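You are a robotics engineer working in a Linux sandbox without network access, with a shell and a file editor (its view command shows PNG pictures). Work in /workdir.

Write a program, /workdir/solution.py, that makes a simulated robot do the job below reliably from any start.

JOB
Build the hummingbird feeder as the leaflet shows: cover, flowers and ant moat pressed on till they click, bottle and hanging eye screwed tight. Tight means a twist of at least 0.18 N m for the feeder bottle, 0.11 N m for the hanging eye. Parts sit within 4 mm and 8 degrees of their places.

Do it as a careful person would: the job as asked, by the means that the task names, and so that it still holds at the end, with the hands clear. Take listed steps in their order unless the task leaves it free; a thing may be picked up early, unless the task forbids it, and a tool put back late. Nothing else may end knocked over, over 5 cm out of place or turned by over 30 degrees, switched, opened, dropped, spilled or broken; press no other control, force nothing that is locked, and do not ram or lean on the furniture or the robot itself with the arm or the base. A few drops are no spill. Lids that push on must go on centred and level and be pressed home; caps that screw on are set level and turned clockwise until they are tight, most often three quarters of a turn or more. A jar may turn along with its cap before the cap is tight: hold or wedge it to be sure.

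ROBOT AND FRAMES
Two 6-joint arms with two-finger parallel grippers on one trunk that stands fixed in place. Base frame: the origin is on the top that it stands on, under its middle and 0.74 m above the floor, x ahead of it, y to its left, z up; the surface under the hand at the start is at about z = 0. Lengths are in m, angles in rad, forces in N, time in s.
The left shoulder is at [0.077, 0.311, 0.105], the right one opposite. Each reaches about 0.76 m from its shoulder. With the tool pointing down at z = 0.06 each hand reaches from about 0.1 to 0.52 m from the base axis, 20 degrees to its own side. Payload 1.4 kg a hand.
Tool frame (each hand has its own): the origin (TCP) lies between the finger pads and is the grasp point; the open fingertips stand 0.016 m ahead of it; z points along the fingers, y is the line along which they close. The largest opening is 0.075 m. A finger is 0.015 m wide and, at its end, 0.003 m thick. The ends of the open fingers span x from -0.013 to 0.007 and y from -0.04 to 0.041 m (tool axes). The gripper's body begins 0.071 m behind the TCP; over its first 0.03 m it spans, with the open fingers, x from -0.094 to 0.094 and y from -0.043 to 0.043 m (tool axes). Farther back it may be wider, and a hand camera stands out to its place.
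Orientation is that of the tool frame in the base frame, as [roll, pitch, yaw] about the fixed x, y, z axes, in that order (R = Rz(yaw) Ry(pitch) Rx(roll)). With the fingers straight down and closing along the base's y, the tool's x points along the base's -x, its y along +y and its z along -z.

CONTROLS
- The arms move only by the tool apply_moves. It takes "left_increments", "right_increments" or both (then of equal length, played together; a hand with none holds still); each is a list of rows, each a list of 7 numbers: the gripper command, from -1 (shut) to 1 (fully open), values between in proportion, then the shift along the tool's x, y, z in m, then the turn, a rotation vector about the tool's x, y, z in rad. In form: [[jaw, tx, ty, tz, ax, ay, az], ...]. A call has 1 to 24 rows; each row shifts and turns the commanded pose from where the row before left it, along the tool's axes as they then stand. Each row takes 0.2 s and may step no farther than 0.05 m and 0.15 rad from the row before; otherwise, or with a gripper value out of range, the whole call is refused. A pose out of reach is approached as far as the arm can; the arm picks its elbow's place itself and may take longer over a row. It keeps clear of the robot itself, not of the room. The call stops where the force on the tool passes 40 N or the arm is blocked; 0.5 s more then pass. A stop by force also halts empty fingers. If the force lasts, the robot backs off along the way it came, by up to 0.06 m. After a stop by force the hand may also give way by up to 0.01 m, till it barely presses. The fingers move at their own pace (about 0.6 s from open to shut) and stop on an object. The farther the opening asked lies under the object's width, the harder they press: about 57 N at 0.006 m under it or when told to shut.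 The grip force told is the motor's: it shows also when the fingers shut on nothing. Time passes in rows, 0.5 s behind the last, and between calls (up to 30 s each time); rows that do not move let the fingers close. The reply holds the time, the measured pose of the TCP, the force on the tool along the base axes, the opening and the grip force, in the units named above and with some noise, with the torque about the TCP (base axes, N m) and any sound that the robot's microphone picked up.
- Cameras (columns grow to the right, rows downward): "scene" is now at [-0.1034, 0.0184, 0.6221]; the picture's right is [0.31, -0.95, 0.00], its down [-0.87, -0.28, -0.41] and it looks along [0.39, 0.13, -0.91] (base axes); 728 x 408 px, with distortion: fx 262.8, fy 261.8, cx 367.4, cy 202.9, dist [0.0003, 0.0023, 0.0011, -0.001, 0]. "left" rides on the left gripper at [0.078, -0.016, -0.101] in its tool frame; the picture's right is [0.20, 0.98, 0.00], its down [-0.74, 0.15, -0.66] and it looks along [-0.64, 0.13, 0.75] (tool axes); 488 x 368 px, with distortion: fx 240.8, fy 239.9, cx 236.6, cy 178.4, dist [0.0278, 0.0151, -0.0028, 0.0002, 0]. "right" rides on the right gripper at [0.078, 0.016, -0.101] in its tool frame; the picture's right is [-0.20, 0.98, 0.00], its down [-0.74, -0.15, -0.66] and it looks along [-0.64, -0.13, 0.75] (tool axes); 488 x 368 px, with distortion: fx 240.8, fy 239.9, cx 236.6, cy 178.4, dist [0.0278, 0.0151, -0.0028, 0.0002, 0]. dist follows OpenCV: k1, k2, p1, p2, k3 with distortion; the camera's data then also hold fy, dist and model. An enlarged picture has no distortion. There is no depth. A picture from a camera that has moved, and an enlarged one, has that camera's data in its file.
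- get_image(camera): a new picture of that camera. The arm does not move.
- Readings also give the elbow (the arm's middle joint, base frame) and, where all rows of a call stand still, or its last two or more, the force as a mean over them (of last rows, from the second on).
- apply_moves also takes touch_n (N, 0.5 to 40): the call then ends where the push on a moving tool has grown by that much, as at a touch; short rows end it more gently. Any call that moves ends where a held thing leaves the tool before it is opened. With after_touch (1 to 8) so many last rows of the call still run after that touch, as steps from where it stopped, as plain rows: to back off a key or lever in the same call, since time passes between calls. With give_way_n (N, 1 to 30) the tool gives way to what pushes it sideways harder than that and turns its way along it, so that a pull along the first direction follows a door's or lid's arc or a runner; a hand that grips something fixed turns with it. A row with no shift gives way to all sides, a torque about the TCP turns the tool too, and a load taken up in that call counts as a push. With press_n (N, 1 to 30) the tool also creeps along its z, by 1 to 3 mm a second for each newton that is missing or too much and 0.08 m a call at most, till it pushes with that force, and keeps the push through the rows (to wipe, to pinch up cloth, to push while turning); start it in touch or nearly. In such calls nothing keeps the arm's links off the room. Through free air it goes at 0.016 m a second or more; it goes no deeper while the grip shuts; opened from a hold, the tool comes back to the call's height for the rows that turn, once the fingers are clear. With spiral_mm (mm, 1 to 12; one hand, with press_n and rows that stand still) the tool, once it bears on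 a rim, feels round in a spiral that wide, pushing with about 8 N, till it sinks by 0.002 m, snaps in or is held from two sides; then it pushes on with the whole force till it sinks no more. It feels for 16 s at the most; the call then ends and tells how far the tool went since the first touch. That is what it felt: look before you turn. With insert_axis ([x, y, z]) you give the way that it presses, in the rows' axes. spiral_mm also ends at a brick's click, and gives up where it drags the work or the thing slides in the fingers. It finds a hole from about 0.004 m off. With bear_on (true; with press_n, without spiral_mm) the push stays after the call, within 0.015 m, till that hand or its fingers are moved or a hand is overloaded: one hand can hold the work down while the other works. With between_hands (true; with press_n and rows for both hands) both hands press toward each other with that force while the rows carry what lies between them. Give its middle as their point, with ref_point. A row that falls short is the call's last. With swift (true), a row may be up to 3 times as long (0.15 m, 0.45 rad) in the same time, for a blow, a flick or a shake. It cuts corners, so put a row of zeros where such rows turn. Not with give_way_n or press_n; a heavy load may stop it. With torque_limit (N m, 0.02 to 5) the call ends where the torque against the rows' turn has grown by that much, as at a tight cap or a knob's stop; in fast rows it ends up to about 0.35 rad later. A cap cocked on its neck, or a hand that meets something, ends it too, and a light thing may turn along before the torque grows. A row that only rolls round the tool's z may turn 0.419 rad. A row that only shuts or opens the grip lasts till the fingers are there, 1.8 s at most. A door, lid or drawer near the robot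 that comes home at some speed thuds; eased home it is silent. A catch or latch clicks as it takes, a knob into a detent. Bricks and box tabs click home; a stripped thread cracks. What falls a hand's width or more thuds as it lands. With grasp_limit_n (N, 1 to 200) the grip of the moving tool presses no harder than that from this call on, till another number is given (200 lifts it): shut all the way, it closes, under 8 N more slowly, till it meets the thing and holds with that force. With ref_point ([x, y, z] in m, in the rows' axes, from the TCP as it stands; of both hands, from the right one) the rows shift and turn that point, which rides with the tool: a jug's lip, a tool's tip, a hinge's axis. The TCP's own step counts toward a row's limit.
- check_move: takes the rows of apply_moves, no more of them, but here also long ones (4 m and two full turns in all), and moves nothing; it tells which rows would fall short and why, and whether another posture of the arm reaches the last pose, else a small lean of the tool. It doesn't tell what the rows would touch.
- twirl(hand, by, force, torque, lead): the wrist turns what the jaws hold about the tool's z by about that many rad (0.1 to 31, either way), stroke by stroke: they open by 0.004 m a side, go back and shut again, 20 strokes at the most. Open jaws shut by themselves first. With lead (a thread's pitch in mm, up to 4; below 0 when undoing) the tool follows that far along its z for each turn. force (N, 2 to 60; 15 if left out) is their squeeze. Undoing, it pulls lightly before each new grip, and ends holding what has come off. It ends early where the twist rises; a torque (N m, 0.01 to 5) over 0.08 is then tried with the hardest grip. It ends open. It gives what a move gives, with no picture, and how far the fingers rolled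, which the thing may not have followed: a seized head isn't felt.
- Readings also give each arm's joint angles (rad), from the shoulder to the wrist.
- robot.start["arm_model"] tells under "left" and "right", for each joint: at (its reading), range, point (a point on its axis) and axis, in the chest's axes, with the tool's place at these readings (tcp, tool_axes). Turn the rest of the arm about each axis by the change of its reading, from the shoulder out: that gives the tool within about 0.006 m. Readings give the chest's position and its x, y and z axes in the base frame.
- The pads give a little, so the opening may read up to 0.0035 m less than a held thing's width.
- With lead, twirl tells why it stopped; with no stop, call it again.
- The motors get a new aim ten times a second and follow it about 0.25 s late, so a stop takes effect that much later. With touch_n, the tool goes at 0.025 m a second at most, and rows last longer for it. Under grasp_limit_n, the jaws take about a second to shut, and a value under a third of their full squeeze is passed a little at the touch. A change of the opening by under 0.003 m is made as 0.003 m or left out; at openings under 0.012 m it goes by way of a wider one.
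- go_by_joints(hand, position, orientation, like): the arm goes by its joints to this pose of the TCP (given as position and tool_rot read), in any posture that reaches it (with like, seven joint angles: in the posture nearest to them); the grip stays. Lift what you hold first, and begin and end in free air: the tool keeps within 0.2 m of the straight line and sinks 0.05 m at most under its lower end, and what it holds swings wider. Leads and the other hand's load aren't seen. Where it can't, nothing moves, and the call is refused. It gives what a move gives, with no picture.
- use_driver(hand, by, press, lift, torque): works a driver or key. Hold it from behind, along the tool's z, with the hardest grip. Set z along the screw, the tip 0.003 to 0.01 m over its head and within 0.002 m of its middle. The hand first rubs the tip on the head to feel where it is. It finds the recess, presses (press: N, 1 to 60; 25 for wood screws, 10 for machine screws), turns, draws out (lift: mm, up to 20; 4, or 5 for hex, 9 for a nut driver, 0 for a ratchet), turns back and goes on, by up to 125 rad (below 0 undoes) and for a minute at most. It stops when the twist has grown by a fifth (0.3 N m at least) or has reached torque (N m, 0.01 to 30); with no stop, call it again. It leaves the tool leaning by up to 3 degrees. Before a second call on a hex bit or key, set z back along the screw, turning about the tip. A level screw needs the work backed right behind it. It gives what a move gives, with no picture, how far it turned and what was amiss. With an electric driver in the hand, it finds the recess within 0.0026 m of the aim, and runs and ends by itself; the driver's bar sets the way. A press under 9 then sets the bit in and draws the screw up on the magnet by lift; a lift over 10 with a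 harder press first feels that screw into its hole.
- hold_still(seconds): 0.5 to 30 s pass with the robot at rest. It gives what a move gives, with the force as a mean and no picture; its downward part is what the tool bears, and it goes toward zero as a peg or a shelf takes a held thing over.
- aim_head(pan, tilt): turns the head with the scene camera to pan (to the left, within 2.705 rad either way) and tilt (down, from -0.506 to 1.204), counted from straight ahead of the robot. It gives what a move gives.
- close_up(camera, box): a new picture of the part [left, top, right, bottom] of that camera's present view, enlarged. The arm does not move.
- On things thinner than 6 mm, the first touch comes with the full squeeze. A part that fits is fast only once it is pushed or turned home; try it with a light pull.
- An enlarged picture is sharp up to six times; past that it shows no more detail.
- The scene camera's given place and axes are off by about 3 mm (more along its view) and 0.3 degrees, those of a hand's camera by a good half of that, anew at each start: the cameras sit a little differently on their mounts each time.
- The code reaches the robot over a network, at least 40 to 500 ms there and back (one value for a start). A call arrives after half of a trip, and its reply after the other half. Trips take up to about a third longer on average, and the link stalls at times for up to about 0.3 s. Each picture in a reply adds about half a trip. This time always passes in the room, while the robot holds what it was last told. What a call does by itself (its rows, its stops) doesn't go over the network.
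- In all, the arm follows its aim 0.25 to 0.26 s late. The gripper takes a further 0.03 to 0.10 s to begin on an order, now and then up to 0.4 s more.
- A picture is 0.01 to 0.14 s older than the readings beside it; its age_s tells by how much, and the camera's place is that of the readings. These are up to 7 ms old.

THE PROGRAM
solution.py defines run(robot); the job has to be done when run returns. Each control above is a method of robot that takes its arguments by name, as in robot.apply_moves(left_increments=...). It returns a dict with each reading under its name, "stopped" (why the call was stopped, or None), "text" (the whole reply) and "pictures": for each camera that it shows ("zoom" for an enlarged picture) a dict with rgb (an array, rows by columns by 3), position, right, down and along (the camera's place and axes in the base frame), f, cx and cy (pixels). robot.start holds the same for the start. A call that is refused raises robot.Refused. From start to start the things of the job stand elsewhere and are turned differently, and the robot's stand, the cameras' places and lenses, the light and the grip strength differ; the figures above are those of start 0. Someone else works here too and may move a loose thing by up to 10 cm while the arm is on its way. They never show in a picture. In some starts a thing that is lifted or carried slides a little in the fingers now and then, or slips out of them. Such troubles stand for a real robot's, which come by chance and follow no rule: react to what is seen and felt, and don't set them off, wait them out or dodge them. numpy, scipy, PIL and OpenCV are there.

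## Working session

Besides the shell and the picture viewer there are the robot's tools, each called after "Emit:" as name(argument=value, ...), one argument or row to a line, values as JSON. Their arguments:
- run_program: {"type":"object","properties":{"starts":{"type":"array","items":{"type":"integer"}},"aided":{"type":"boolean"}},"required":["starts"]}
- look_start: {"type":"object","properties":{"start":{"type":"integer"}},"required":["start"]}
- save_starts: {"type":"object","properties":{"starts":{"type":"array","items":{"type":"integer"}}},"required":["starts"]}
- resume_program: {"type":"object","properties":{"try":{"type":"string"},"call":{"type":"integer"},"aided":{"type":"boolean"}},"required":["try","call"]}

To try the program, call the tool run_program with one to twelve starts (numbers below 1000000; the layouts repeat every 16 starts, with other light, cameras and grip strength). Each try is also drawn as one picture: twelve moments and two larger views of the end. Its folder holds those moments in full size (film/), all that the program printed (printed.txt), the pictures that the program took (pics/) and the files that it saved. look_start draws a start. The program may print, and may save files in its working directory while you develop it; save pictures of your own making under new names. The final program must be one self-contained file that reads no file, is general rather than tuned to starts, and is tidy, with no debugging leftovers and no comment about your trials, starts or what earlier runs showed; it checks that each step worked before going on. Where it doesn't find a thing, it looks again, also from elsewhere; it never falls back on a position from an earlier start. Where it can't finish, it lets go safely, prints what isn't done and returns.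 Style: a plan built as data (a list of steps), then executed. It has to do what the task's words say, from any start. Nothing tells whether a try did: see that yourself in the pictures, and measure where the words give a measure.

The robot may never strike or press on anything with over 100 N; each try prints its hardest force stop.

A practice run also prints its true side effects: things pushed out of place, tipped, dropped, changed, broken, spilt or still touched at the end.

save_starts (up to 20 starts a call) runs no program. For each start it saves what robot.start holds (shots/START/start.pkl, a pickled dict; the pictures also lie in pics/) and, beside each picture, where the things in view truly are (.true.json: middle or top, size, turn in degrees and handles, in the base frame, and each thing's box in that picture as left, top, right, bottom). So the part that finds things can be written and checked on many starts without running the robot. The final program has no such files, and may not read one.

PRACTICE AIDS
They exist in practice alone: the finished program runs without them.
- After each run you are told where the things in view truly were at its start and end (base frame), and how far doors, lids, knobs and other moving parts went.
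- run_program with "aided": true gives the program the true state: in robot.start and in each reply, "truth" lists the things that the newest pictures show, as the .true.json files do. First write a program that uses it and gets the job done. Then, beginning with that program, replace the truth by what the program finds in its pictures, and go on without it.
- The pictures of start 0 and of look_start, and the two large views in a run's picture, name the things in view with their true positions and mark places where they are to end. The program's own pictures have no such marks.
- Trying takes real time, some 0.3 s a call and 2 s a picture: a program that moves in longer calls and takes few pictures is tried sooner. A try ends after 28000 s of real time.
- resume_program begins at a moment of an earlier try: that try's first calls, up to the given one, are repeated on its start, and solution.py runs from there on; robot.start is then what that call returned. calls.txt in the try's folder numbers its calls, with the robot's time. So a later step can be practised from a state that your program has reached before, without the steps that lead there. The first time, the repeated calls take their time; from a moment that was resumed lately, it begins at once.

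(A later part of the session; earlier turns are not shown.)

```bash
cd /workdir && cat src/c_vision.py src/d_belief.py src/e_arm.py
```

```text
from a_geometry import *  # BUILD


# --------------------------------------------------------------------------------------
# Pictures, and fitting shapes to their edges
# --------------------------------------------------------------------------------------

COLOURS = {
    "red": (lambda r, g, b: r - g - 0.8 * np.maximum(g - b, 0), 0.10, 0.35),
    "green": (lambda r, g, b: np.minimum(g - r, 2 * (g - b)), 0.08, 0.28),
    "yellow": (lambda r, g, b: np.minimum(g, r) - b - 0.5 * np.abs(r - g), 0.40, 0.70),
    "gold": (lambda r, g, b: 0.3 * r + 0.7 * g - b - np.maximum(np.abs(r - g - 0.25) - 0.2, 0) * 3, 0.45, 0.80),
    "black": (lambda r, g, b: -np.maximum(r, g) - 2 * np.abs(r - b), -5.3, -4.8),
}


@dataclass
class Fit:
    """A thing's pose in a camera's frame, and how well the picture bears it out."""
    pose: np.ndarray
    information: np.ndarray
    pull: np.ndarray
    support: float
    count: int


@dataclass
class Edges:
    """The edge samples in view, in the shape's frame. An outer one borders on the background."""
    rows: np.ndarray
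    points: np.ndarray
    tangents: np.ndarray
    out: np.ndarray
    outer: np.ndarray


class Picture:
    """An enlarged picture, which has no distortion."""

    def __init__(self, data):
        self.rgb = np.ascontiguousarray(data["rgb"], np.uint8)
        self.image = cv2.GaussianBlur(self.rgb.astype(np.float32), (0, 0), 0.7)
        self.height, self.width = self.rgb.shape[:2]
        self.f = float(data["f"])
        self.middle = np.array([data["cx"], data["cy"]], float) - 0.5
        self.tone = np.log(self.image + 20)
        self._maps = {}

    def colour(self, name):
        """For each pixel, how far (0 to 1) it has the named colour."""
        if name not in self._maps:
            r, g, b = self.tone.transpose(2, 0, 1)
            measure, low, high = COLOURS[name]
            self._maps[name] = np.clip((measure(r, g, b) - low) / (high - low), 0, 1).astype(np.float32)
        return self._maps[name]

    def project(self, points):
        return points[..., :2] / points[..., 2:] * self.f + self.middle

    def rays(self, pixels):
        flat = (np.asarray(pixels, float) - self.middle) / self.f
        return np.concatenate([flat, np.ones_like(flat[..., :1])], -1)

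    def contains(self, pixels, margin=3):
        return ((pixels > margin) & (pixels < [self.width - 1 - margin, self.height - 1 - margin])).all(-1)

    @staticmethod
    def sample(image, pixels):
        return cv2.remap(image, np.asarray(pixels, np.float32), None, cv2.INTER_LINEAR,
                         borderMode=cv2.BORDER_REPLICATE)

    def visible_edges(self, shape, T, blockers, apart=2.5):
        """T is the shape's pose in the camera's frame; blockers are other shapes with such poses."""
        eye = inv(T)[:3, 3]
        found = shape.outline(eye)
        points = apply(T, found[1])
        pixels = self.project(points)
        keep = np.flatnonzero((points[:, 2] > 0.02) & self.contains(pixels))
        cells = np.floor(pixels[keep] / apart) @ [1, 4096]
        keep = keep[np.unique(cells, return_index=True)[1]]
        lifted = found[1] + found[3] * 0.15 * MM
        for other, at in [(shape, T), *blockers]:
            if len(keep):
                back = inv(at)
                keep = keep[~other.hides(back[:3, 3], apply(back @ T, lifted[keep]))]
        rows, points, tangents, out, limb = [v[keep] for v in found]
        if shape.plain:
            limb[limb] = ~shape.hides(eye, eye + 3 * (lifted[keep][limb] - eye))
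        return Edges(rows, points, tangents, out, limb)

    def trace(self, T, edges):
        """Pixels and outward normals of edge samples, and how each moves along its normal with T."""
        p = apply(T, edges.points)
        plane = np.cross(p, edges.tangents @ T[:3, :3].T)
        plane *= np.where((plane * (edges.out @ T[:3, :3].T)).sum(1) < 0, -1, 1)[:, None]
        plane /= np.maximum(norm(plane[:, :2]), 1e-9)[:, None]
        shift = plane * self.f / p[:, 2:]
        return self.project(p), plane[:, :2], np.hstack([shift, np.cross(p - T[:3, 3], shift)])

    def tint(self, shape, edges, spots, step):
        """How well the colours a step inside and outside of spots suit each edge sample."""
        if not shape.colour:
            return 1.0
        inside, outside = [self.sample(self.colour(shape.colour), spots + step[:, None] * k) for k in (-1, 1)]
        beyond = np.where(edges.outer[:, None], 1 - 0.8 * outside, 0.1 + 0.9 * outside)
        return np.where(shape.edges[edges.rows, 14:] > 0, (0.1 + 0.9 * inside) * beyond, 1.0)

    def crossings(self, shape, edges, pixels, normals, reach, keep=4):
        """Offsets and strengths of the clearest edges along each sample's normal."""
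        steps = np.arange(-reach - 2, reach + 3)
        line = pixels[:, None] + normals[:, None] * steps[:, None]
        across = normals[:, None, ::-1] * [1, -1]
        lanes = [self.sample(self.image, line + across * k) for k in (-1.5, 0, 1.5)]
        profile = sum(lanes) / 3
        slope = norm(profile[:, 2:] - profile[:, :-2]) / 2
        left, mid, right = slope[:, :-2], slope[:, 1:-1], slope[:, 2:]
        floor = max(1.0, 2.2 * np.percentile(slope, 15))
        strength = np.where((mid > left) & (mid >= right) & (mid > floor), mid, 0)
        strength /= strength + 1.5 * floor + 0.04 * profile[:, 2:-2].max(2)
        strength *= mid ** 2 / (mid ** 2 + 0.6 * norm(lanes[2] - lanes[0])[:, 2:-2] ** 2 + 1e-6)
        ringing = mid < 0.22 * cv2.dilate(mid, np.ones((1, 9), np.uint8))
        strength[ringing] *= 0.25
        strength = strength * self.tint(shape, edges, line[:, 2:-2], 2 * normals)
        offsets = steps[2:-2] + (right - left) / np.maximum(4 * mid - 2 * left - 2 * right, 1e-9)
        best = np.argsort(-strength, 1)[:, :keep]
        strength = np.take_along_axis(strength, best, 1)
        return np.where(strength > 0, np.take_along_axis(offsets, best, 1), 1e3), strength

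    def edge_tensor(self, blur):
        """The direction of the picture's edges at each pixel, fading where they are faint."""
        blur = 1.4 ** round(np.log(max(blur, 1.0)) / np.log(1.4))
        if blur not in self._maps:
            tone = cv2.GaussianBlur(self.tone, (0, 0), 0.6 * blur)
            gx, gy = [cv2.Sobel(tone, cv2.CV_32F, *d, scale=blur / 8) for d in ((1, 0), (0, 1))]
            tensor = np.dstack([(gx * gx).sum(2), (gx * gy).sum(2), (gy * gy).sum(2)])
            self._maps[blur] = tensor / (tensor[..., 0] + tensor[..., 2] + 0.06 ** 2)[..., None]
        return self._maps[blur]

    def scores(self, shape, T, moves, step, blockers=()):
        """How well a shape lies on the picture's edges after each of some moves, a step (m) apart."""
        scale = self.f / max(apply(T, shape.centre)[2], 0.03)
        edges = self.visible_edges(shape, T, blockers, max(2.5, shape.radius * scale / 14))
        if len(edges.rows) < 10 or not len(moves):
            return np.zeros(len(moves))
        normals = self.trace(T, edges)[1]
        nx, ny = normals.T
        spots = self.project((apply(T, edges.points)[:, None] + moves).astype(np.float32))
        seen = np.einsum("smk,sk->sm", self.sample(self.edge_tensor(step * scale), spots),
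                         np.c_[nx * nx - ny * ny, 4 * nx * ny, ny * ny - nx * nx].astype(np.float32))
        tint = self.tint(shape, edges, spots, (1 + 0.8 * step * scale) * normals)
        return (seen.clip(-0.6) * self.contains(spots, 0) * tint).mean(0)

    def seek(self, shape, T, spread, blockers, reach):
        """The best pose within reach (m) across the view, moved as its spread makes most likely."""
        centre = apply(T, shape.centre)
        step = max(centre[2] / self.f, reach / 14)
        moves = grid(reach, step)
        score = self.scores(shape, T, moves, step, blockers) * (1 - 0.1 * (norm(moves) / reach) ** 2)
        across = np.c_[np.eye(2), -centre[:2] / centre[2]] @ np.c_[np.eye(3), -skew(centre - T[:3, 3])]
        return nudge(T, spread @ across.T @ np.linalg.solve(across @ spread @ across.T, moves[score.argmax(), :2]))

    def fit(self, shape, expected, spread, blockers=(), reach=0.0, start=None):
        """Fit a shape's pose in the camera's frame. spread is the covariance of the expected pose;
        the shape is first sought within reach (m) across the view."""
        T = expected if start is None else start
        stiffness = np.linalg.inv(spread)
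        nothing = Fit(T, np.zeros((6, 6)), np.zeros(6), 0.0, 0)
        if apply(T, shape.centre)[2] < 0.03:
            return nothing
        if reach:
            T = self.seek(shape, T, spread, blockers, reach)
        for scale in (5.0, 3.5, 2.2, 1.4, 1.0, 0.8):
            if scale in (5.0, 2.2, 1.0):
                edges = self.visible_edges(shape, T, blockers)
                if len(edges.rows) < 12:
                    return nothing
            pixels, normals, J = self.trace(T, edges)
            offsets, strength = self.crossings(shape, edges, pixels, normals, int(2 * scale + 5))
            trust = min(1.0, 60 / len(J)) / (0.5 * scale) ** 2
            step, back = np.zeros(6), gap(T, expected)
            for _ in range(5):
                likely = strength * np.exp(-0.5 * ((offsets - (J @ step)[:, None]) / scale) ** 2)
                share = likely / (likely.sum(1, keepdims=True) + 0.2)
                information = (J.T * share.sum(1)) @ J * trust
                pull = J.T @ (share * offsets).sum(1) * trust
                step = np.linalg.solve(information + stiffness, pull + stiffness @ back)
            T = nudge(T, step)
        support = np.minimum(1, 4 * (strength * (np.abs(offsets - (J @ step)[:, None]) < 1.2)).max(1)).mean()
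        return Fit(T, information, pull - information @ step, support, len(J))
from b_parts import *  # BUILD
from c_vision import *  # BUILD


# --------------------------------------------------------------------------------------
# What is believed: one Kalman filter over the errors of arms and cameras and the parts' poses
# --------------------------------------------------------------------------------------

def deviations(across, up, tilt, turn):
    """Standard deviations of a pose, given in millimetres and degrees."""
    return np.array([across * MM, across * MM, up * MM, tilt * DEG, tilt * DEG, turn * DEG])


def twists(origin, axes):
    """Maps a small shift and turn about origin, in the given axes, to a twist about the base's origin."""
    return np.block([[axes, skew(origin) @ axes], [np.zeros((3, 3)), axes]])


class Belief:
    def __init__(self):
        self.mean = np.zeros(0)
        self.covariance = np.zeros((0, 0))

    def add(self, spread):
        slot = slice(len(self.mean), len(self.mean) + len(spread))
        self.mean = np.pad(self.mean, (0, len(spread)))
        self.covariance = np.pad(self.covariance, (0, len(spread)))
        self.fade(slot, 0.0, spread)
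        return slot

    def fade(self, slot, kept, spread):
        """Let some quantities drift back toward zero with the given spread; kept 0 forgets them."""
        self.mean[slot] *= kept
        self.covariance[slot] *= kept
        self.covariance[:, slot] *= kept
        self.covariance[slot, slot] += np.diag(np.square(spread)) * (1 - kept ** 2)

    def state(self):
        return self.mean.copy(), self.covariance.copy()

    def restore(self, state):
        self.mean, self.covariance = (v.copy() for v in state)


class Frame:
    """An uncertain pose that rides on a parent frame, or on the base if the parent is None."""

    def __init__(self, belief, parent, nominal, spread):
        self.belief, self.parent, self.nominal = belief, parent, nominal
        self.slot = belief.add(spread)

    @property
    def local(self):
        return nudge(self.nominal, self.belief.mean[self.slot])

    @property
    def carrier(self):
        return self.parent.pose if self.parent else np.eye(4)

    @property
    def pose(self):
        return self.carrier @ self.local

    def motion(self):
        """The frame's twist for a change in each believed quantity."""
        M = self.parent.motion() if self.parent else np.zeros((6, len(self.belief.mean)))
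        M[:, self.slot] += twists(self.pose[:3, 3], self.carrier[:3, :3])
        return M

    def seen_from(self, other):
        """Its pose in another frame, and how that changes with each believed quantity."""
        mine = self.pose
        base, moved = (other.pose, other.motion()) if other else (np.eye(4), 0)
        return inv(base) @ mine, np.linalg.solve(twists(mine[:3, 3], base[:3, :3]), self.motion() - moved)

    def spread_from(self, other):
        H = self.seen_from(other)[1]
        return H @ self.belief.covariance @ H.T

    def place(self, parent, local, spread):
        self.parent, self.nominal = parent, local
        self.belief.fade(self.slot, 0.0, spread)

    def loosen(self, spread):
        self.belief.covariance[self.slot, self.slot] += np.diag(np.square(spread))

    def attach(self, parent):
        """Ride on another frame from now on."""
        self.nominal, H = self.seen_from(parent)
        self.parent = parent
        self.belief.mean[self.slot] = 0
        self.belief.covariance[self.slot] = H @ self.belief.covariance
        self.belief.covariance[:, self.slot] = self.belief.covariance @ H.T

    def observe(self, camera, fit, noise):
        """Take in a fit of this frame's pose in a camera; returns how surprising it was."""
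        belief, before = self.belief, self.belief.mean
        for _ in range(3):
            T, H = self.seen_from(camera)
            shared = belief.covariance @ H.T
            spread = H @ shared + noise
            blend = np.linalg.inv(np.eye(6) + fit.information @ spread)
            force = blend @ (fit.information @ (gap(T, fit.pose) + H @ (belief.mean - before)) + fit.pull)
            belief.mean = before + shared @ force
        left = belief.covariance - shared @ blend @ fit.information @ shared.T
        belief.covariance = (left + left.T) / 2
        return force @ spread @ force


class Thing(Frame):
    """A part. It is loose while it rides on the base, and else held or fitted."""

    def __init__(self, belief, kind):
        super().__init__(belief, None, np.eye(4), np.ones(6))
        self.name = kind.name
        self.squashed = None
        self.found = False
        self.fitted = False

    @property
    def kind(self):
        return KINDS[self.name]

    @property
    def shape(self):
        return self.squashed or self.kind.shape

    @property
    def centre(self):
        return apply(self.pose, self.kind.shape.centre)

    def bulk(self, T=None):
        """Upright cylinders (x, y, radius, top) around it, in the base frame."""
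        T = self.pose if T is None else T
        if lean(T) > 10 * DEG:
            points = apply(T, self.kind.shape.edges[::7, :3])
            middle = apply(T, self.kind.shape.centre)[:2]
            return np.array([[*middle, norm(points[:, :2] - middle).max(), points[:, 2].max()]])
        bulk = np.array(self.kind.bulk) * MM
        tops = apply(T, bulk[:, [0, 1, 3]])
        return np.c_[tops[:, :2], bulk[:, 2], tops[:, 2]]
from d_belief import *  # BUILD


# --------------------------------------------------------------------------------------
# An arm: its kinematics, the errors of its readings, and moves that allow for joint friction
# --------------------------------------------------------------------------------------

LINKS = np.array([(0, 0, 0), (0.02, 0, 0.105), (0, 0, 0.264), (0, 0, 0.2523), (0, 0, 0.074), (0, 0, 0)])
JOINT_AXES = np.eye(3)[[2, 1, 1, 1, 0, 2]]
WRIST_TO_TCP = pose([0.044, 0, 0.1663])
JOINT_RANGES = np.array([(-2.55, 2.55), (-0.85, 2.059), (0.3, 2.814), (-1.296, 1.776), (-1.3, 1.3), (-2.059, 2.059)])
STIFFNESS = np.array([80.0, 80, 80, 10, 10, 10])
MASSES = [(1, 1.2, (0, 0, 0.132)), (2, 0.85, (0, 0, 0.126)), (3, 0.5, (0, 0, 0.044)), (5, 1.0, (0.004, 0, 0.056))]
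USUAL_WEIGHT = np.array([0, -6.3, -4.7, 0, 0, 0])
USUAL_DRAG = np.array([[0] * 6, [0] * 6, [9, 20, 15, 13, 16, 16], [0, 3, 3, 0, 0, 0]]) / 1000
SLIP_STEP = 0.006  # a joint sticks, so it cannot be moved by less than this (rad)


class Failure(Exception):
    """A part of the job did not work out."""


def link_frames(base, joints):
    """The frames of the six links and of the tool, for joint angles of any leading shape."""
    joints = np.asarray(joints, float)
    frames, T = [], base
    for i, (shift, axis) in enumerate(zip(LINKS, JOINT_AXES)):
        K, angle = np.pad(skew(axis), (0, 1)), joints[..., i, None, None]
        T = T @ (pose(shift) + np.sin(angle) * K + (1 - np.cos(angle)) * (K @ K))
        frames.append(T)
    return np.stack(frames + [T @ WRIST_TO_TCP], -3)


def joint_motions(frames, point):
    """How a point on the tool shifts, and the tool turns, with each joint."""
    axes = np.einsum("jab,jb->ja", frames[:6, :3, :3], JOINT_AXES)
    return np.vstack([np.cross(axes, point - frames[:6, :3, 3]).T, axes.T])


def leeway(joints):
    """How far the joints are from the nearest end of their ranges."""
    return np.minimum(joints - JOINT_RANGES[:, 0], JOINT_RANGES[:, 1] - joints).min(-1)


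def camera_pose(data):
    axes = np.array([data["right"], data["down"], data["along"]], float).T
    return pose(data["position"], Rotation.from_matrix(axes).as_matrix())


class Camera(Frame):
    def __init__(self, belief, parent, nominal, spread, name, data):
        super().__init__(belief, parent, nominal, spread)
        self.name, self.f = name, float(data["f"])
        self.middle = np.array([data["cx"], data["cy"]], float)
        self.size = np.array(np.shape(data["rgb"])[1::-1], float)

    def pixels(self, points):
        seen = apply(inv(self.pose), points)
        return seen[..., :2] / np.maximum(seen[..., 2:], 0.01) * self.f + self.middle

    def box(self, points):
        """The smallest box of the picture's proportions that shows the points and is still sharp."""
        pixels = np.clip(self.pixels(points), 0, self.size)
        half = self.size / 2 * np.clip((np.ptp(pixels, axis=0) / self.size).max() * 1.04, 1 / 6, 1)
        middle = np.clip((pixels.min(0) + pixels.max(0)) / 2, half, self.size - half)
        return [int(round(v)) for v in (*(middle - half), *(middle + half))]


class Arm(Frame):
    """The arm's own frame is the end of its linkage. Joint angles are "read" as the motors tell
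    them; a "posture" is the joint angles at which a perfect arm has its hand where this one truly is."""

    STRAY = deviations(0.6, 0.6, 0.17, 0.17)

    def __init__(self, belief, name, start):
        self.name = name
        self.base = pose([*np.add(start["arm_model"][name]["point"][0], start["chest position"])[:2], 0])
        self.reading = self.solve(self.read_pose(start))
        self.drag = USUAL_DRAG.copy()
        self.doubt = np.diag(np.repeat([0, 0.004, 0.002, 0.004, 0.0015], 6)) ** 2
        self.lose_aim()
        self.opening = self.jaw = float(start[name + "_grip_width"])
        self.load = self.hold = None
        self.heard = ""
        self.taken_up = np.zeros(6)
        self.errors = belief.add(np.r_[[0.03] * 6, 0, 0.002, 0.002, 0.003, 0.003, 0.003, [0.0015] * 6])
        super().__init__(belief, Frame(belief, None, self.base, deviations(10, 3, 0.9, 0.2)), None, self.STRAY)
        self.hand = Frame(belief, self, np.eye(4), deviations(3, 4, 0.7, 0.7))
        data = start["pictures"][name]
        mount = inv(self.read_pose(start)) @ camera_pose(data)
        self.camera = Camera(belief, self.hand, mount, deviations(2, 2.5, 0.2, 0.2), name, data)

    def read_pose(self, reply):
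        return pose(reply[self.name + "_position"], Rotation.from_euler("xyz", reply[self.name + "_tool_rot"]).as_matrix())

    def lose_aim(self):
        """The robot's commanded pose is unknown, except that it is near the reading."""
        frames = link_frames(self.base, self.reading)
        J = joint_motions(frames, np.zeros(3))
        self.aim = self.reading.copy()
        self.doubt[:6] = self.doubt[:, :6] = 0
        self.doubt[:6, :6] = J @ J.T * 0.012 ** 2

    def weight(self, reading):
        """The torque of gravity on each joint."""
        frames, weight = link_frames(self.base, reading), np.zeros(6)
        for link, mass, point in MASSES:
            weight[:link + 1] += 9.81 * mass * joint_motions(frames, apply(frames[link], point))[2, :link + 1]
        return weight

    def drag_terms(self, reading):
        weight = self.weight(reading)
        return np.array([np.ones(6), weight - USUAL_WEIGHT, np.ones(6), np.abs(weight) - np.abs(USUAL_WEIGHT)])

    def droop_and_friction(self, reading):
        """How far each joint hangs behind its aim, and how far friction holds it back either way.
        Both grow with the weight on the joint."""
        parts = self.drag * self.drag_terms(reading)
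        return parts[0] + parts[1], np.clip(parts[2] + parts[3], 0.005, 0.05)

    @property
    def strain(self):
        """How hard each motor pulls, as a share of its joint's friction."""
        droop, friction = self.droop_and_friction(self.reading)
        return (self.aim - droop - self.reading) / friction

    def take_reading(self, reply):
        reading = self.solve(self.read_pose(reply))
        self.belief.fade(self.slot, np.exp(-0.04 - norm(reading - self.reading) / 1.5), self.STRAY)
        self.reading, self.opening = reading, float(reply[self.name + "_grip_width"])
        self.taken_up = np.tanh(2 * self.strain)
        self.force = np.array(reply.get(self.name + "_mean force", reply[self.name + "_ft_force"]), float)
        self.moment = np.array(reply[self.name + "_moment"], float)

    def tool(self, joints):
        return link_frames(self.base, joints)[..., 6, :, :]

    def solve(self, T):
        """The joint angles for tool poses of any leading shape; out of reach they are out of range."""
        x, y, z = np.moveaxis((T @ inv(WRIST_TO_TCP))[..., :3, 3] - self.base[:3, 3], -1, 0)
        swing = np.arctan2(y, x)
        cos, sin = np.cos(swing)[..., None], np.sin(swing)[..., None]
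        ahead, aside = cos * T[..., 0, :3] + sin * T[..., 1, :3], cos * T[..., 1, :3] - sin * T[..., 0, :3]
        pitch = np.arctan2(ahead[..., 2], T[..., 2, 2]) % (2 * np.pi)
        upper, fore, wrist = LINKS[2:5, 2]
        out, up = np.hypot(x, y) - LINKS[1, 0] - wrist * np.sin(pitch), z - LINKS[1, 2] - wrist * np.cos(pitch)
        elbow = np.arccos(np.clip((out ** 2 + up ** 2 - upper ** 2 - fore ** 2) / (2 * upper * fore), -1, 1))
        shoulder = np.arctan2(out, up) - np.arctan2(fore * np.sin(elbow), upper + fore * np.cos(elbow))
        return np.stack([swing, shoulder, elbow, pitch - shoulder - elbow, -np.arcsin(np.clip(aside[..., 2], -1, 1)),
                         np.arctan2(aside[..., 0], aside[..., 1])], -1)

    def error_terms(self, reading):
        """Each joint is off by a constant, by a sag under gravity and by its backlash."""
        return np.hstack([np.eye(6), np.diag(self.weight(reading)), -np.diag(self.taken_up)])

    def true_joints(self, reading):
        return reading + self.error_terms(reading) @ self.belief.mean[self.errors]

    def local_at(self, reading):
        return nudge(link_frames(np.eye(4), self.true_joints(reading))[6], self.belief.mean[self.slot])

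    @property
    def local(self):
        return self.local_at(self.reading)

    def jacobian(self, point):
        return joint_motions(link_frames(self.carrier, self.true_joints(self.reading)), point)

    def motion(self):
        M = super().motion()
        M[:, self.errors] = self.jacobian(np.zeros(3)) @ self.error_terms(self.reading)
        return M

    @property
    def posture(self):
        return self.solve(self.hand.pose)

    def readings_for(self, postures):
        readings, offset = [], self.reading - self.posture
        for posture in postures:
            for _ in range(3):
                reached = self.solve(self.carrier @ self.local_at(posture + offset) @ self.hand.local)
                offset = np.clip(offset + posture - reached, -0.2, 0.2)
            readings.append(posture + offset)
        return np.array(readings)

    def aims_along(self, readings):
        """Aims that lead each joint along a path by as much as its friction holds it back, and
        then ease off; also the strain and the reading to be expected at the path's end."""
        strain, backlash, aims = np.clip(self.strain, -0.6, 0.6), self.belief.mean[self.errors][12:], []
        for before, after in zip([self.reading, *readings], readings):
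            droop, friction = self.droop_and_friction(after)
            previous, strain = strain, np.clip(strain + 800 * (after - before), -1, 1)
            if np.abs(strain - previous).max() > 0.8 and (not aims or np.abs(after - before).max() < 0.02):
                aims.append(before + droop + 0.8 * strain * friction)
            expected = after + backlash * (np.tanh(2 * strain) - self.taken_up)
            aims.append(expected + droop + strain * friction)
        return aims + [aims[-1], aims[-1], aims[-1] - 0.4 * strain * friction], strain, expected

    def rows(self, aims):
        """Rows for apply_moves that take the commanded pose through the aims."""
        rows, T = [], self.tool(self.aim)
        for aim in np.clip(aims, JOINT_RANGES[:, 0], JOINT_RANGES[:, 1]):
            whole = gap(T, self.tool(aim))
            count = int(max(norm(whole[:3]) / 0.044, norm(whole[3:]) / 0.135, np.abs(aim - self.aim).max() / 0.14)) + 1
            for following in self.tool(np.linspace(self.aim, aim, count + 1)[1:]):
                step, T = inv(T) @ following, following
                rows.append([float(v) for v in (np.clip(2 * self.jaw / WIDEST - 1, -1, 1), *step[:3, 3], *rotvec(step))])
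            self.aim = aim
        return rows

    def learn(self, readings, strain, expected):
        """After a move through free air, correct the commanded pose, the droop and the friction."""
        moved = ((readings[-1] - readings[-6:]) * strain > SLIP_STEP).any(0) & (np.abs(strain) == 1)
        to_joints = np.linalg.inv(joint_motions(link_frames(self.base, self.aim), np.zeros(3)))
        terms = self.drag_terms(self.reading) * [np.ones(6), np.ones(6), strain, strain]
        H = np.hstack([-to_joints, *map(np.diag, terms)])[moved]
        way = 0.1 + norm(np.diff(readings, axis=0)).sum()
        missed = np.clip(expected - self.reading, -0.03, 0.03) * moved
        self.doubt += np.diag(np.repeat([0, 0.0006, 0, 0.0004, 0], 6)) ** 2 * way
        gain = self.doubt @ H.T @ np.linalg.inv(H @ self.doubt @ H.T + np.eye(len(H)) * 0.0035 ** 2)
        change = gain @ missed[moved]
        self.doubt -= gain @ H @ self.doubt
        self.aim, self.drag = self.aim + to_joints @ change[:6], self.drag + change[6:].reshape(4, 6)
```

```bash
cd /workdir && cat src/f_sight.py src/g_motion.py src/h_setup.py
```

```text
from e_arm import *  # BUILD


# --------------------------------------------------------------------------------------
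# Looking: finding the parts and measuring where they are
# --------------------------------------------------------------------------------------

SURE = 0.55  # the share of a shape's edges that a picture must bear out
PATCH = 0.1
PATCHES = [np.array([x, y, 0]) for x in (0.08, 0.28, 0.48, 0.68) for y in (-0.3, 0.1, 0.5)]


class Sight:
    def __init__(self, robot):
        self.robot = robot
        self.random = np.random.default_rng(0)
        self.belief = Belief()
        self.arms = [Arm(self.belief, name, robot.start) for name in ("left", "right")]
        self.things = [Thing(self.belief, kind) for kind in KINDS.values() for _ in range(kind.count)]
        data = robot.start["pictures"]["scene"]
        head = Frame(self.belief, None, camera_pose(data), np.zeros(6))
        self.scene = Camera(self.belief, head, np.eye(4), deviations(3, 5, 0.3, 0.3), "scene", data)

    def all(self, name):
        return [thing for thing in self.things if thing.name == name]

    def snap(self, camera, points):
        data = self.robot.close_up(camera=camera.name, box=camera.box(points))["pictures"]["zoom"]
        if camera is self.scene:
            camera.parent.nominal = camera_pose(data)
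        return Picture(data)

    def snap_thing(self, camera, thing):
        margin = 3 * MM + 2.5 * np.sqrt(np.trace(thing.spread_from(camera)[:2, :2]) / 2)
        points = apply(thing.pose, thing.shape.edges[::5, :3])
        return self.snap(camera, np.vstack([points + way for way in around(4) @ camera.pose[:3, :3].T * margin]))

    def blockers(self, camera, thing):
        back = inv(camera.pose)
        others = [(other.shape, back @ other.pose) for other in self.things if other.found and other is not thing]
        if thing.kind.entry and not thing.parent and 2 * MM < thing.pose[2, 3] < BOARD_TOP:
            others.append((BOARD, back @ pose([*thing.pose[:2, 3], 0])))
        return others + [(gripper_shape(round(arm.opening, 4)), back @ arm.hand.pose) for arm in self.arms]

    def best_fit(self, picture, shape, expected, spread, blockers, tries):
        """The best of several fits that begin at different likely poses."""
        reach = 3 * np.sqrt(np.linalg.eigvalsh(spread[:2, :2])[1])
        wide = 2 * spread + np.diag(deviations(0.3, 0.5, 0.3, 0.3) ** 2)
        close = reach * picture.f / expected[2, 3] < 12
        best = picture.fit(shape, expected, wide, blockers, 0.0 if close else reach)
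        for _ in range(tries):
            if best.support > 0.8:
                break
            start = nudge(expected, self.random.multivariate_normal(np.zeros(6), wide / 2))
            fit = picture.fit(shape, expected, wide, blockers, 1.3 * reach + MM, start)
            fit = picture.fit(shape, expected, wide, blockers, start=fit.pose)
            if np.abs(gap(fit.pose, best.pose)[:3]).max() < 0.3 * MM and fit.support > SURE:
                return fit
            best = max(best, fit, key=lambda f: f.support * f.count ** 0.3)
        return best

    def take_in(self, picture, camera, frame, shape, fit):
        """Update the belief with a fit; one that comes as a surprise means that the thing has moved."""
        sight, pixel = fit.pose[:3, 3], fit.pose[2, 3] / picture.f
        coarse = 0.3 * pixel / shape.radius
        noise = np.diag([0.3 * pixel] * 3 + [1.5 * coarse] * 3) ** 2
        noise[:3, :3] += np.outer(sight, sight) * coarse ** 2
        before = self.belief.state()
        surprise = frame.observe(camera, fit, noise)
        if surprise > 30:
            self.belief.restore(before)
            frame.loosen(deviations(1, 1, 1, 1) * np.sqrt(surprise / 30))
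            frame.observe(camera, fit, noise)
        return surprise

    def look(self, camera, thing, tries=3):
        """Measure a thing where it is expected; tells whether it was seen there."""
        if np.abs(camera.pixels(thing.centre) / camera.size - 0.5).max() > 0.5 + 2 * thing.shape.radius:
            return False
        picture = self.snap_thing(camera, thing)
        expected, spread = thing.seen_from(camera)[0], thing.spread_from(camera)
        fit = self.best_fit(picture, thing.shape, expected, spread, self.blockers(camera, thing), tries)
        seen = fit.support > SURE and fit.count > 30
        surprise = 0  # DEV
        if seen:
            surprise = self.take_in(picture, camera, thing, thing.shape, fit)
        DEV.looked(self, picture, camera, thing, expected, fit, surprise)  # DEV
        return seen

    def look_around(self, camera, thing):
        """As look, but also for a thing that has shifted or tipped a little."""
        if self.look(camera, thing):
            return True
        before = self.belief.state()
        for spread in (deviations(2, 2, 4, 4), deviations(6, 5, 12, 12)):
            thing.loosen(spread)
            if self.look(camera, thing, tries=8):
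                return True
        self.belief.restore(before)
        return False

    def look_at_fingers(self, arm):
        """Measure how the camera sits on its hand."""
        shape = gripper_shape(round(arm.opening, 4))
        picture = self.snap(arm.camera, apply(arm.hand.pose, shape.edges[:, :3] + UP * 10 * MM))
        fit = self.best_fit(picture, shape, inv(arm.camera.local), arm.hand.spread_from(arm.camera), (), 4)
        if fit.support > 0.7:
            self.take_in(picture, arm.camera, arm.hand, shape, fit)
        DEV.note("fingers", arm.name, fit.support, self.belief.mean[arm.camera.slot] / MM)  # DEV
        return fit.support > 0.7

    def candidates(self, picture, kind, middle, reach, step, turn_step):
        """Scores and poses at which a kind of thing may stand upright near a place in the scene picture."""
        back, places = inv(self.scene.pose), grid(reach, step)
        T = pose([*middle[:2], kind.rest * MM])
        if kind.shape.plain:
            width = int(2 * kind.shape.radius * picture.f / (back @ T)[2, 3]) + 1
            share = cv2.blur(picture.colour(kind.shape.colour), (width, width))
            middles = picture.project(apply(back @ T, places + UP * kind.shape.centre[2]))
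            places = places[picture.sample(share, middles[None])[0] > 0.08]
        found, board = [], [(BOARD, back @ pose([*middle[:2], 0]))] if kind.entry and kind.rest else []
        for turn in np.arange(0, 2 * np.pi / kind.folds - 1e-6, turn_step) if kind.folds else [0.0]:
            if len(places):
                turned = T @ spin(turn) @ pose(-kind.shape.centre * [1, 1, 0])
                score = picture.scores(kind.shape, back @ turned, places @ back[:3, :3].T, step, board)
                for _ in range(kind.count + 1):
                    best = score.argmax()
                    found.append((score[best], pose(places[best]) @ turned))
                    score = np.where(norm(places - places[best]) < kind.shape.radius, 0, score)
        return sorted(found, key=lambda item: -item[0])

    def confirm(self, thing, place, spread):
        """Look closely whether a thing stands at a place in the scene picture; returns picture and fit."""
        kind = thing.kind
        picture = self.snap(self.scene, place + around(8) @ self.scene.pose[:3, :3].T * (kind.shape.radius + 15 * MM))
        fits = []
        for _, T in self.candidates(picture, kind, place, 8 * MM, MM, 7.5 * DEG)[:3]:
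            thing.place(None, T, spread)
            fits.append((picture.fit(kind.shape, thing.seen_from(self.scene)[0], thing.spread_from(self.scene),
                                     self.blockers(self.scene, thing)), T))
        return picture, max(fits, key=lambda item: item[0].support, default=None)

    def search(self, names, spread):
        """Search the table with the scene camera for the things of these names that are not found."""
        wanted = [KINDS[name] for name in names if any(not thing.found for thing in self.all(name))]
        found = {kind.name: [] for kind in wanted}
        for middle in PATCHES:
            halves = middle + around(2, np.pi / 2) * PATCH
            picture = self.snap(self.scene, np.vstack([half + around(8) * (PATCH + 0.09) for half in halves]))
            for kind, half in itertools.product(wanted, halves):
                found[kind.name] += self.candidates(picture, kind, half, PATCH, 2.5 * MM, 15 * DEG)
        for kind in wanted:
            tried = []
            for score, T in sorted(found[kind.name], key=lambda item: -item[0]):
                missing = [thing for thing in self.all(kind.name) if not thing.found]
                if not missing or score < 0.12 or len(tried) > kind.count + 5:
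                    break
                place = apply(T, kind.shape.centre)
                taken = tried + [thing.centre for thing in self.things if thing.found]
                if all(norm((place - other)[:2]) > 20 * MM for other in taken):
                    tried.append(place)
                    picture, best = self.confirm(missing[0], place, spread)
                    DEV.note("candidate", kind.name, score, place / MM, best and best[0].support, best and best[0].count)  # DEV
                    if best and best[0].support > SURE:
                        missing[0].place(None, best[1], spread)
                        missing[0].found = True
                        self.take_in(picture, self.scene, missing[0], kind.shape, best[0])
                    if best: DEV.looked(self, picture, self.scene, missing[0], best[0].pose, best[0], 0)  # DEV
from f_sight import *  # BUILD


# --------------------------------------------------------------------------------------
# Moving: keeping clear of things, travelling, and fine alignment
# --------------------------------------------------------------------------------------

HEAD_POLE = [(0, 0, 0.06, 0.04), (-0.01, 0, 0.045, 0.8), (-0.06, 0, 0.045, 0.8)]
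LOW_THINGS = 25 * MM  # the jig and the parts board are lower than this
FOLDED = np.array([0.0, -0.35, 1.68, 1.4, 0.0, 0.0])
LEANING = np.array([0.0, 0.3, 1.02, 1.62, 0.0, 0.0])


def hand_spheres(arm, opening):
    """Spheres (x, y, z, radius) that make up a hand, in its own frame."""
    sections, spheres = np.array(FINGER_SECTIONS), []
    for z in (14, 8, 0, -11, -24, -40, -56):
        x0, x1, inner, outer = [np.interp(z, sections[:, 0], column) for column in sections.T[1:]]
        radius = max(2.0, (outer - inner) / 2)
        spheres += [(x, side * (opening / MM / 2 + (inner + outer) / 2), z, radius)
                    for x in np.linspace(x0 + radius, x1 - radius, 3) for side in (1, -1)]
    spheres += [(x, y * (12 + opening / MM / 2), -84, 24) for x in (-76, -44, -12) for y in (-1, 0, 1)]
    spheres += [(-44, 0, z, 42) for z in (-125, -165, -200)]
    lens = arm.camera.nominal[:3, 3] / MM
    spheres += [(*(lens + (8, 0, -10)), 22), (50, lens[1], -125, 12), (20, lens[1], -140, 12)]
    return np.array(spheres) * MM


def distances(spheres, cylinders):
    """The least distance of each set of spheres from upright cylinders that stand on the table."""
    aside = np.hypot(*(spheres[..., None, k] - cylinders[:, k] for k in (0, 1))) - cylinders[:, 2]
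    above = spheres[..., None, 2] - cylinders[:, 3]
    apart = np.where((aside > 0) & (above > 0), np.hypot(aside, above), np.maximum(aside, above))
    return (apart.min(-1) - spheres[..., 3]).min(-1)


def carried(frames, spheres):
    """Spheres given in a frame, in the base frame for each pose of it."""
    centres = spheres[:, :3] @ np.swapaxes(frames[..., :3, :3], -1, -2) + frames[..., None, :3, 3]
    return np.concatenate([centres, np.broadcast_to(spheres[:, 3:], centres[..., :1].shape)], -1)


class Motion(Sight):
    backdrop = None

    def link_spheres(self, frames):
        along = np.array([(0, 0, z, 0.04) for z in (0.0, 0.06, 0.12, 0.19, 0.255)])
        return np.concatenate([carried(frames[..., link, :, :], along) for link in (1, 2)], -2)

    def furniture(self):
        """The head's pole, and the leaflet and wall that stand behind the row of parts."""
        dish, cover = self.all("dish")[0], self.all("cover")[0]
        if self.backdrop is None and dish.found and cover.found:
            ways = around(4, heading(dish.pose))
            ways = ways[np.argsort(np.abs(ways @ (dish.centre - cover.centre)))[:2]]
            back = max(ways, key=lambda way: way @ dish.centre)
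            self.backdrop = [(*(dish.centre + back * (9 + behind))[:2], 9, top) for behind, top in ((0.24, 0.27), (0.38, 2))]
        return np.array(HEAD_POLE + (self.backdrop or []))

    def obstacles(self, arm, without=()):
        cylinders = [HEAD_POLE] + [[(*other.base[:2, 3], 0.055, 0.15)] for other in self.arms]
        cylinders += [thing.bulk() for thing in self.things
                      if thing.found and thing is not arm.load and thing not in without]
        return np.vstack(cylinders)

    def clearance(self, arm, postures, opening, cylinders, floor=0.0, load=None):
        """For each posture, the least distance of the hand and its load from everything else."""
        frames, spheres = link_frames(arm.base, postures), hand_spheres(arm, opening)
        if load:
            points = load.shape.edges[:, :3]
            points = points[np.unique(np.round(points / 0.012), axis=0, return_index=True)[1]]
            spheres = np.vstack([spheres, np.c_[apply(load.local, points), np.full(len(points), 2 * MM)]])
        spheres, (upper_arm, forearm) = carried(frames[:, 6], spheres), np.split(self.link_spheres(frames), 2, 1)
        bulky = spheres[:, spheres[0, :, 3] > 0.02]
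        from_self = norm(bulky[:, :, None, :3] - upper_arm[:, None, :, :3]) - bulky[:, :, None, 3] - 0.04
        return np.min([distances(spheres, cylinders), distances(forearm, cylinders), from_self.min((1, 2)),
                       (spheres[..., 2] - spheres[..., 3]).min(1) - floor], 0)

    def route(self, arm, goal):
        """Corner postures of a way to a goal that keeps clear of everything."""
        other = self.arms[arm is self.arms[0]]
        frames = link_frames(other.base, other.posture)
        x, y, z, radius = np.vstack([self.link_spheres(frames), carried(frames[6], hand_spheres(other, WIDEST))[::4]]).T
        cylinders = np.vstack([self.obstacles(arm), self.furniture(), np.c_[x, y, radius + 0.02, z + radius]])
        start = arm.posture
        ends = self.clearance(arm, np.array([start, goal]), arm.opening, cylinders, LOW_THINGS, arm.load)

        def rated(corners):
            legs = zip(corners, corners[1:])
            postures = np.vstack([np.linspace(a, b, int(np.abs(b - a).max() / 0.05) + 2) for a, b in legs])
            places = arm.tool(postures)[:, :3, 3]
            wanted = np.min([end + 0.2 * norm(places - place) for end, place in zip(ends, places[[0, -1]])], 0)
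            free = self.clearance(arm, postures, arm.opening, cylinders, LOW_THINGS, arm.load)
            lack = np.maximum(np.minimum(wanted, 0.028) - free - 3 * MM, 0)
            return 200 * (lack.max() + lack.mean()) + norm(np.diff(corners, axis=0)).sum(), lack.max(), corners

        best = rated(np.linspace(start, goal, 4))
        for _ in range(250):
            if not best[1]:
                break
            corners = best[2].copy()
            corners[1:3] += self.random.normal([0, -0.7, -0.2, 0, 0, 0], 0.5, (2, 6)) * self.random.choice([0.05, 0.12, 0.3])
            corners[1:3] = np.clip(corners[1:3], JOINT_RANGES[:, 0] + 0.14, JOINT_RANGES[:, 1] - 0.14)
            best = min(best, rated(corners), key=lambda item: item[0])
        DEV.note("route", best[0], best[1] / MM, _, level=2)  # DEV
        if best[1] > 0.012:
            raise Failure(f"the {arm.name} arm has no clear way")
        return best[2]

    def play(self, arm, aims, **options):
        """Send aims to the robot; tells whether the call was stopped."""
        rows = arm.rows(aims)
        for first in range(0, len(rows), 24):
            reply = self.robot.apply_moves(**{arm.name + "_increments": rows[first:first + 24]}, **options)
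            arm.take_reading(reply)
            arm.heard += str(reply.get("heard") or "")
            DEV.played(self, arm, reply)  # DEV
            if reply["stopped"] or "out of reach" in reply["text"]:
                arm.lose_aim()
                return True
        return False

    def follow(self, arm, readings, free=True):
        """Move along a path of joint readings; free tells that nothing will be touched."""
        aims, strain, expected = arm.aims_along(readings)
        start = arm.reading
        if self.play(arm, aims):
            raise Failure(f"the {arm.name} arm was stopped on its way")
        DEV.note("  follow", arm.name, (expected - arm.reading) / MM, "s", strain, "cB", np.array(arm.droop_and_friction(arm.reading)) / MM, level=2)  # DEV
        if free:
            arm.learn(np.vstack([start, readings]), strain, expected)

    def travel(self, arm, goal):
        corners = self.route(arm, goal)
        lengths = np.cumsum([0] + [max(np.abs(b - a).max(), 3 * norm(gap(arm.tool(a), arm.tool(b))[:3])) + 1e-9
                                   for a, b in zip(corners, corners[1:])])
        count = int(lengths[-1] / 0.1) + 4
        speeds = np.minimum(np.minimum(np.arange(count), np.arange(count)[::-1]) + 0.5, 3)
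        along = np.cumsum(speeds) / speeds.sum() * lengths[-1]
        self.follow(arm, arm.readings_for(np.array([np.interp(along, lengths, joint) for joint in corners.T]).T))

    def straight(self, arm, goal, step=6 * MM, free=True):
        """Move the hand along a straight line, as far as the arm can."""
        postures = arm.solve(line_to(arm.hand.pose, goal, step))
        postures = postures[np.cumprod(leeway(postures) > min(0.0, leeway(arm.posture))) > 0]
        if len(postures):
            self.follow(arm, arm.readings_for(postures), free)

    def park(self, arm, swing):
        """Swing an arm outward, out of the scene camera's view and out of the other arm's way."""
        goal = (LEANING if swing > 1.5 else FOLDED) + np.eye(6)[0] * swing * np.sign(arm.base[1, 3])
        if self.clearance(arm, np.linspace(FOLDED, goal, 12), WIDEST, self.furniture()).min() < 0:
            goal = FOLDED
        if np.abs(goal - arm.posture).max() > 0.15:
            self.travel(arm, goal)

    def trim(self, arm, frame, goal, weights):
        """Work the hand or its load to a goal close by, going by the readings, until the weighted
        error is below one. It uses as few joints as will do, and frees them with short pulses."""
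        boost = np.zeros((6, 3))
        for _ in range(10):
            weighted, wanted = weights @ arm.jacobian(frame.pose[:3, 3]), weights @ gap(frame.pose, goal)
            if np.abs(wanted).max() < 0.8:
                break

            def solution(joints):
                used = weighted * joints
                step = np.linalg.solve(used.T @ used + np.eye(6), used.T @ wanted)
                return np.sum((wanted - used @ step) ** 2) + np.sum((0.001 * used) ** 2), step

            choices = [np.array(joints) for joints in itertools.product((0, 1), repeat=6) if any(joints)]
            step = min(map(solution, choices), key=lambda item: item[0])[1]
            before, way = arm.reading, np.sign(np.round(step, 5)).astype(int)
            if np.abs(step[:5]).max() > 2 * SLIP_STEP:
                self.follow(arm, np.array([before + step]))
            else:
                droop, friction = arm.droop_and_friction(before)
                pulse = way * (1.1 * friction + boost[range(6), way]) + 1.4 * step
                self.play(arm, [before + droop + pulse, before + droop + step])
                boost[range(6), way] += np.where((arm.reading - before) * way < 0.0012, 0.004, -0.002)
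            DEV.note("  trim", wanted, "step", step / MM, "got", (arm.reading - before) / MM, level=1)  # DEV
from g_motion import *  # BUILD


# --------------------------------------------------------------------------------------
# Getting to know the table and the arms
# --------------------------------------------------------------------------------------

# How far the left and the right arm are swung aside, and the head's pan and tilt
LOOKOUTS = [((2.0, 0.0), 0.25, 1.0), ((2.42, 1.2), 0.5, 0.95), ((1.3, -0.3), -0.1, 1.1)]
AS_LAID_OUT = deviations(5, 0.5, 0.3, 8)


class Survey(Motion):
    def stand_up(self, arm):
        """Raise a hand over everything that may be on the table."""
        T = arm.hand.pose
        outward = np.cross(unit((T - arm.base)[:3, 3] * [1, 1, 0]), UP)
        self.straight(arm, pose([*T[:2, 3], 0.19], rot(0.55 * outward) @ T[:3, :3]), 20 * MM)

    def survey(self, spread):
        """Check every loose thing with the scene camera and search for those that are missing."""
        for thing in self.things:
            thing.unchecked = thing.found and not thing.parent
        for swings, pan, tilt in LOOKOUTS:
            for arm, swing in zip(self.arms, swings):
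                self.park(arm, swing)
            self.robot.aim_head(pan=pan, tilt=tilt)
            self.snap(self.scene, np.array(PATCHES))
            for thing in self.things:
                if thing.unchecked:
                    thing.found, thing.unchecked = self.look(self.scene, thing), False
            if not all(thing.found for thing in self.things):
                self.search(KINDS, spread)
            if all(thing.found for thing in self.things):
                return

    def viewpoints(self, arm, thing, count):
        """Postures, as unlike each other as may be, from which a hand's camera faces a thing."""
        turns = self.random.uniform([-0.3, -0.7, -np.pi], [0.3, 0.3, np.pi], (600, 3))
        hands = np.array([pose(thing.centre) @ spin(z) @ DOWN @ pose(turn=[x, y, 0]) @ pose([0.0, 0.0, -0.115])
                          for x, y, z in turns])
        postures = arm.solve(hands)
        postures = postures[leeway(postures) > 0.12]
        if len(postures):
            cylinders = np.vstack([self.obstacles(arm), self.furniture()])
            postures = postures[self.clearance(arm, postures, WIDEST, cylinders, LOW_THINGS) > 0.035]
        chosen = [postures[norm(postures[:, 4:]).argmin()]] if len(postures) else []
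        while 0 < len(chosen) < min(count, len(postures)):
            apart = norm((postures[:, None] - np.array(chosen)) * [1, 1, 1, 1, 2, 0.6]).min(1)
            chosen.append(postures[apart.argmax()])
        return chosen[:1] + sorted(chosen[1:], key=lambda posture: posture[5])

    def calibrate(self, arm):
        """Learn the errors of an arm's readings by looking at the large parts from several sides."""
        seen = 0
        large = sorted(self.all("dish") + self.all("cover"), key=lambda thing: norm(thing.centre - arm.base[:3, 3]))
        for thing, count in zip(large, (4, 2)):
            for posture in self.viewpoints(arm, thing, count):
                self.travel(arm, posture)
                self.look_at_fingers(arm)
                seen += self.look(arm.camera, thing, tries=12)
        DEV.note("calibrated", arm.name, self.belief.mean[arm.errors] / MM, self.belief.mean[arm.parent.slot] / MM, self.belief.mean[arm.hand.slot] / MM)  # DEV
        if seen < 3:
            raise Failure(f"the {arm.name} hand's camera could not make out the dish and the cover")
        self.stand_aside(arm)

    def stand_aside(self, arm):
        self.park(arm, LOOKOUTS[0][0][self.arms.index(arm)])

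    def prepare(self):
        for arm in self.arms:
            self.stand_up(arm)
        self.search(("dish", "cover"), AS_LAID_OUT)
        self.survey(AS_LAID_OUT)
        for thing in self.things:
            thing.home = thing.centre
        self.all("dish")[0].fitted = True
        DEV.note("missing", [t.name for t in self.things if not t.found])  # DEV
        for arm in self.arms[::-1]:
            self.calibrate(arm)
```

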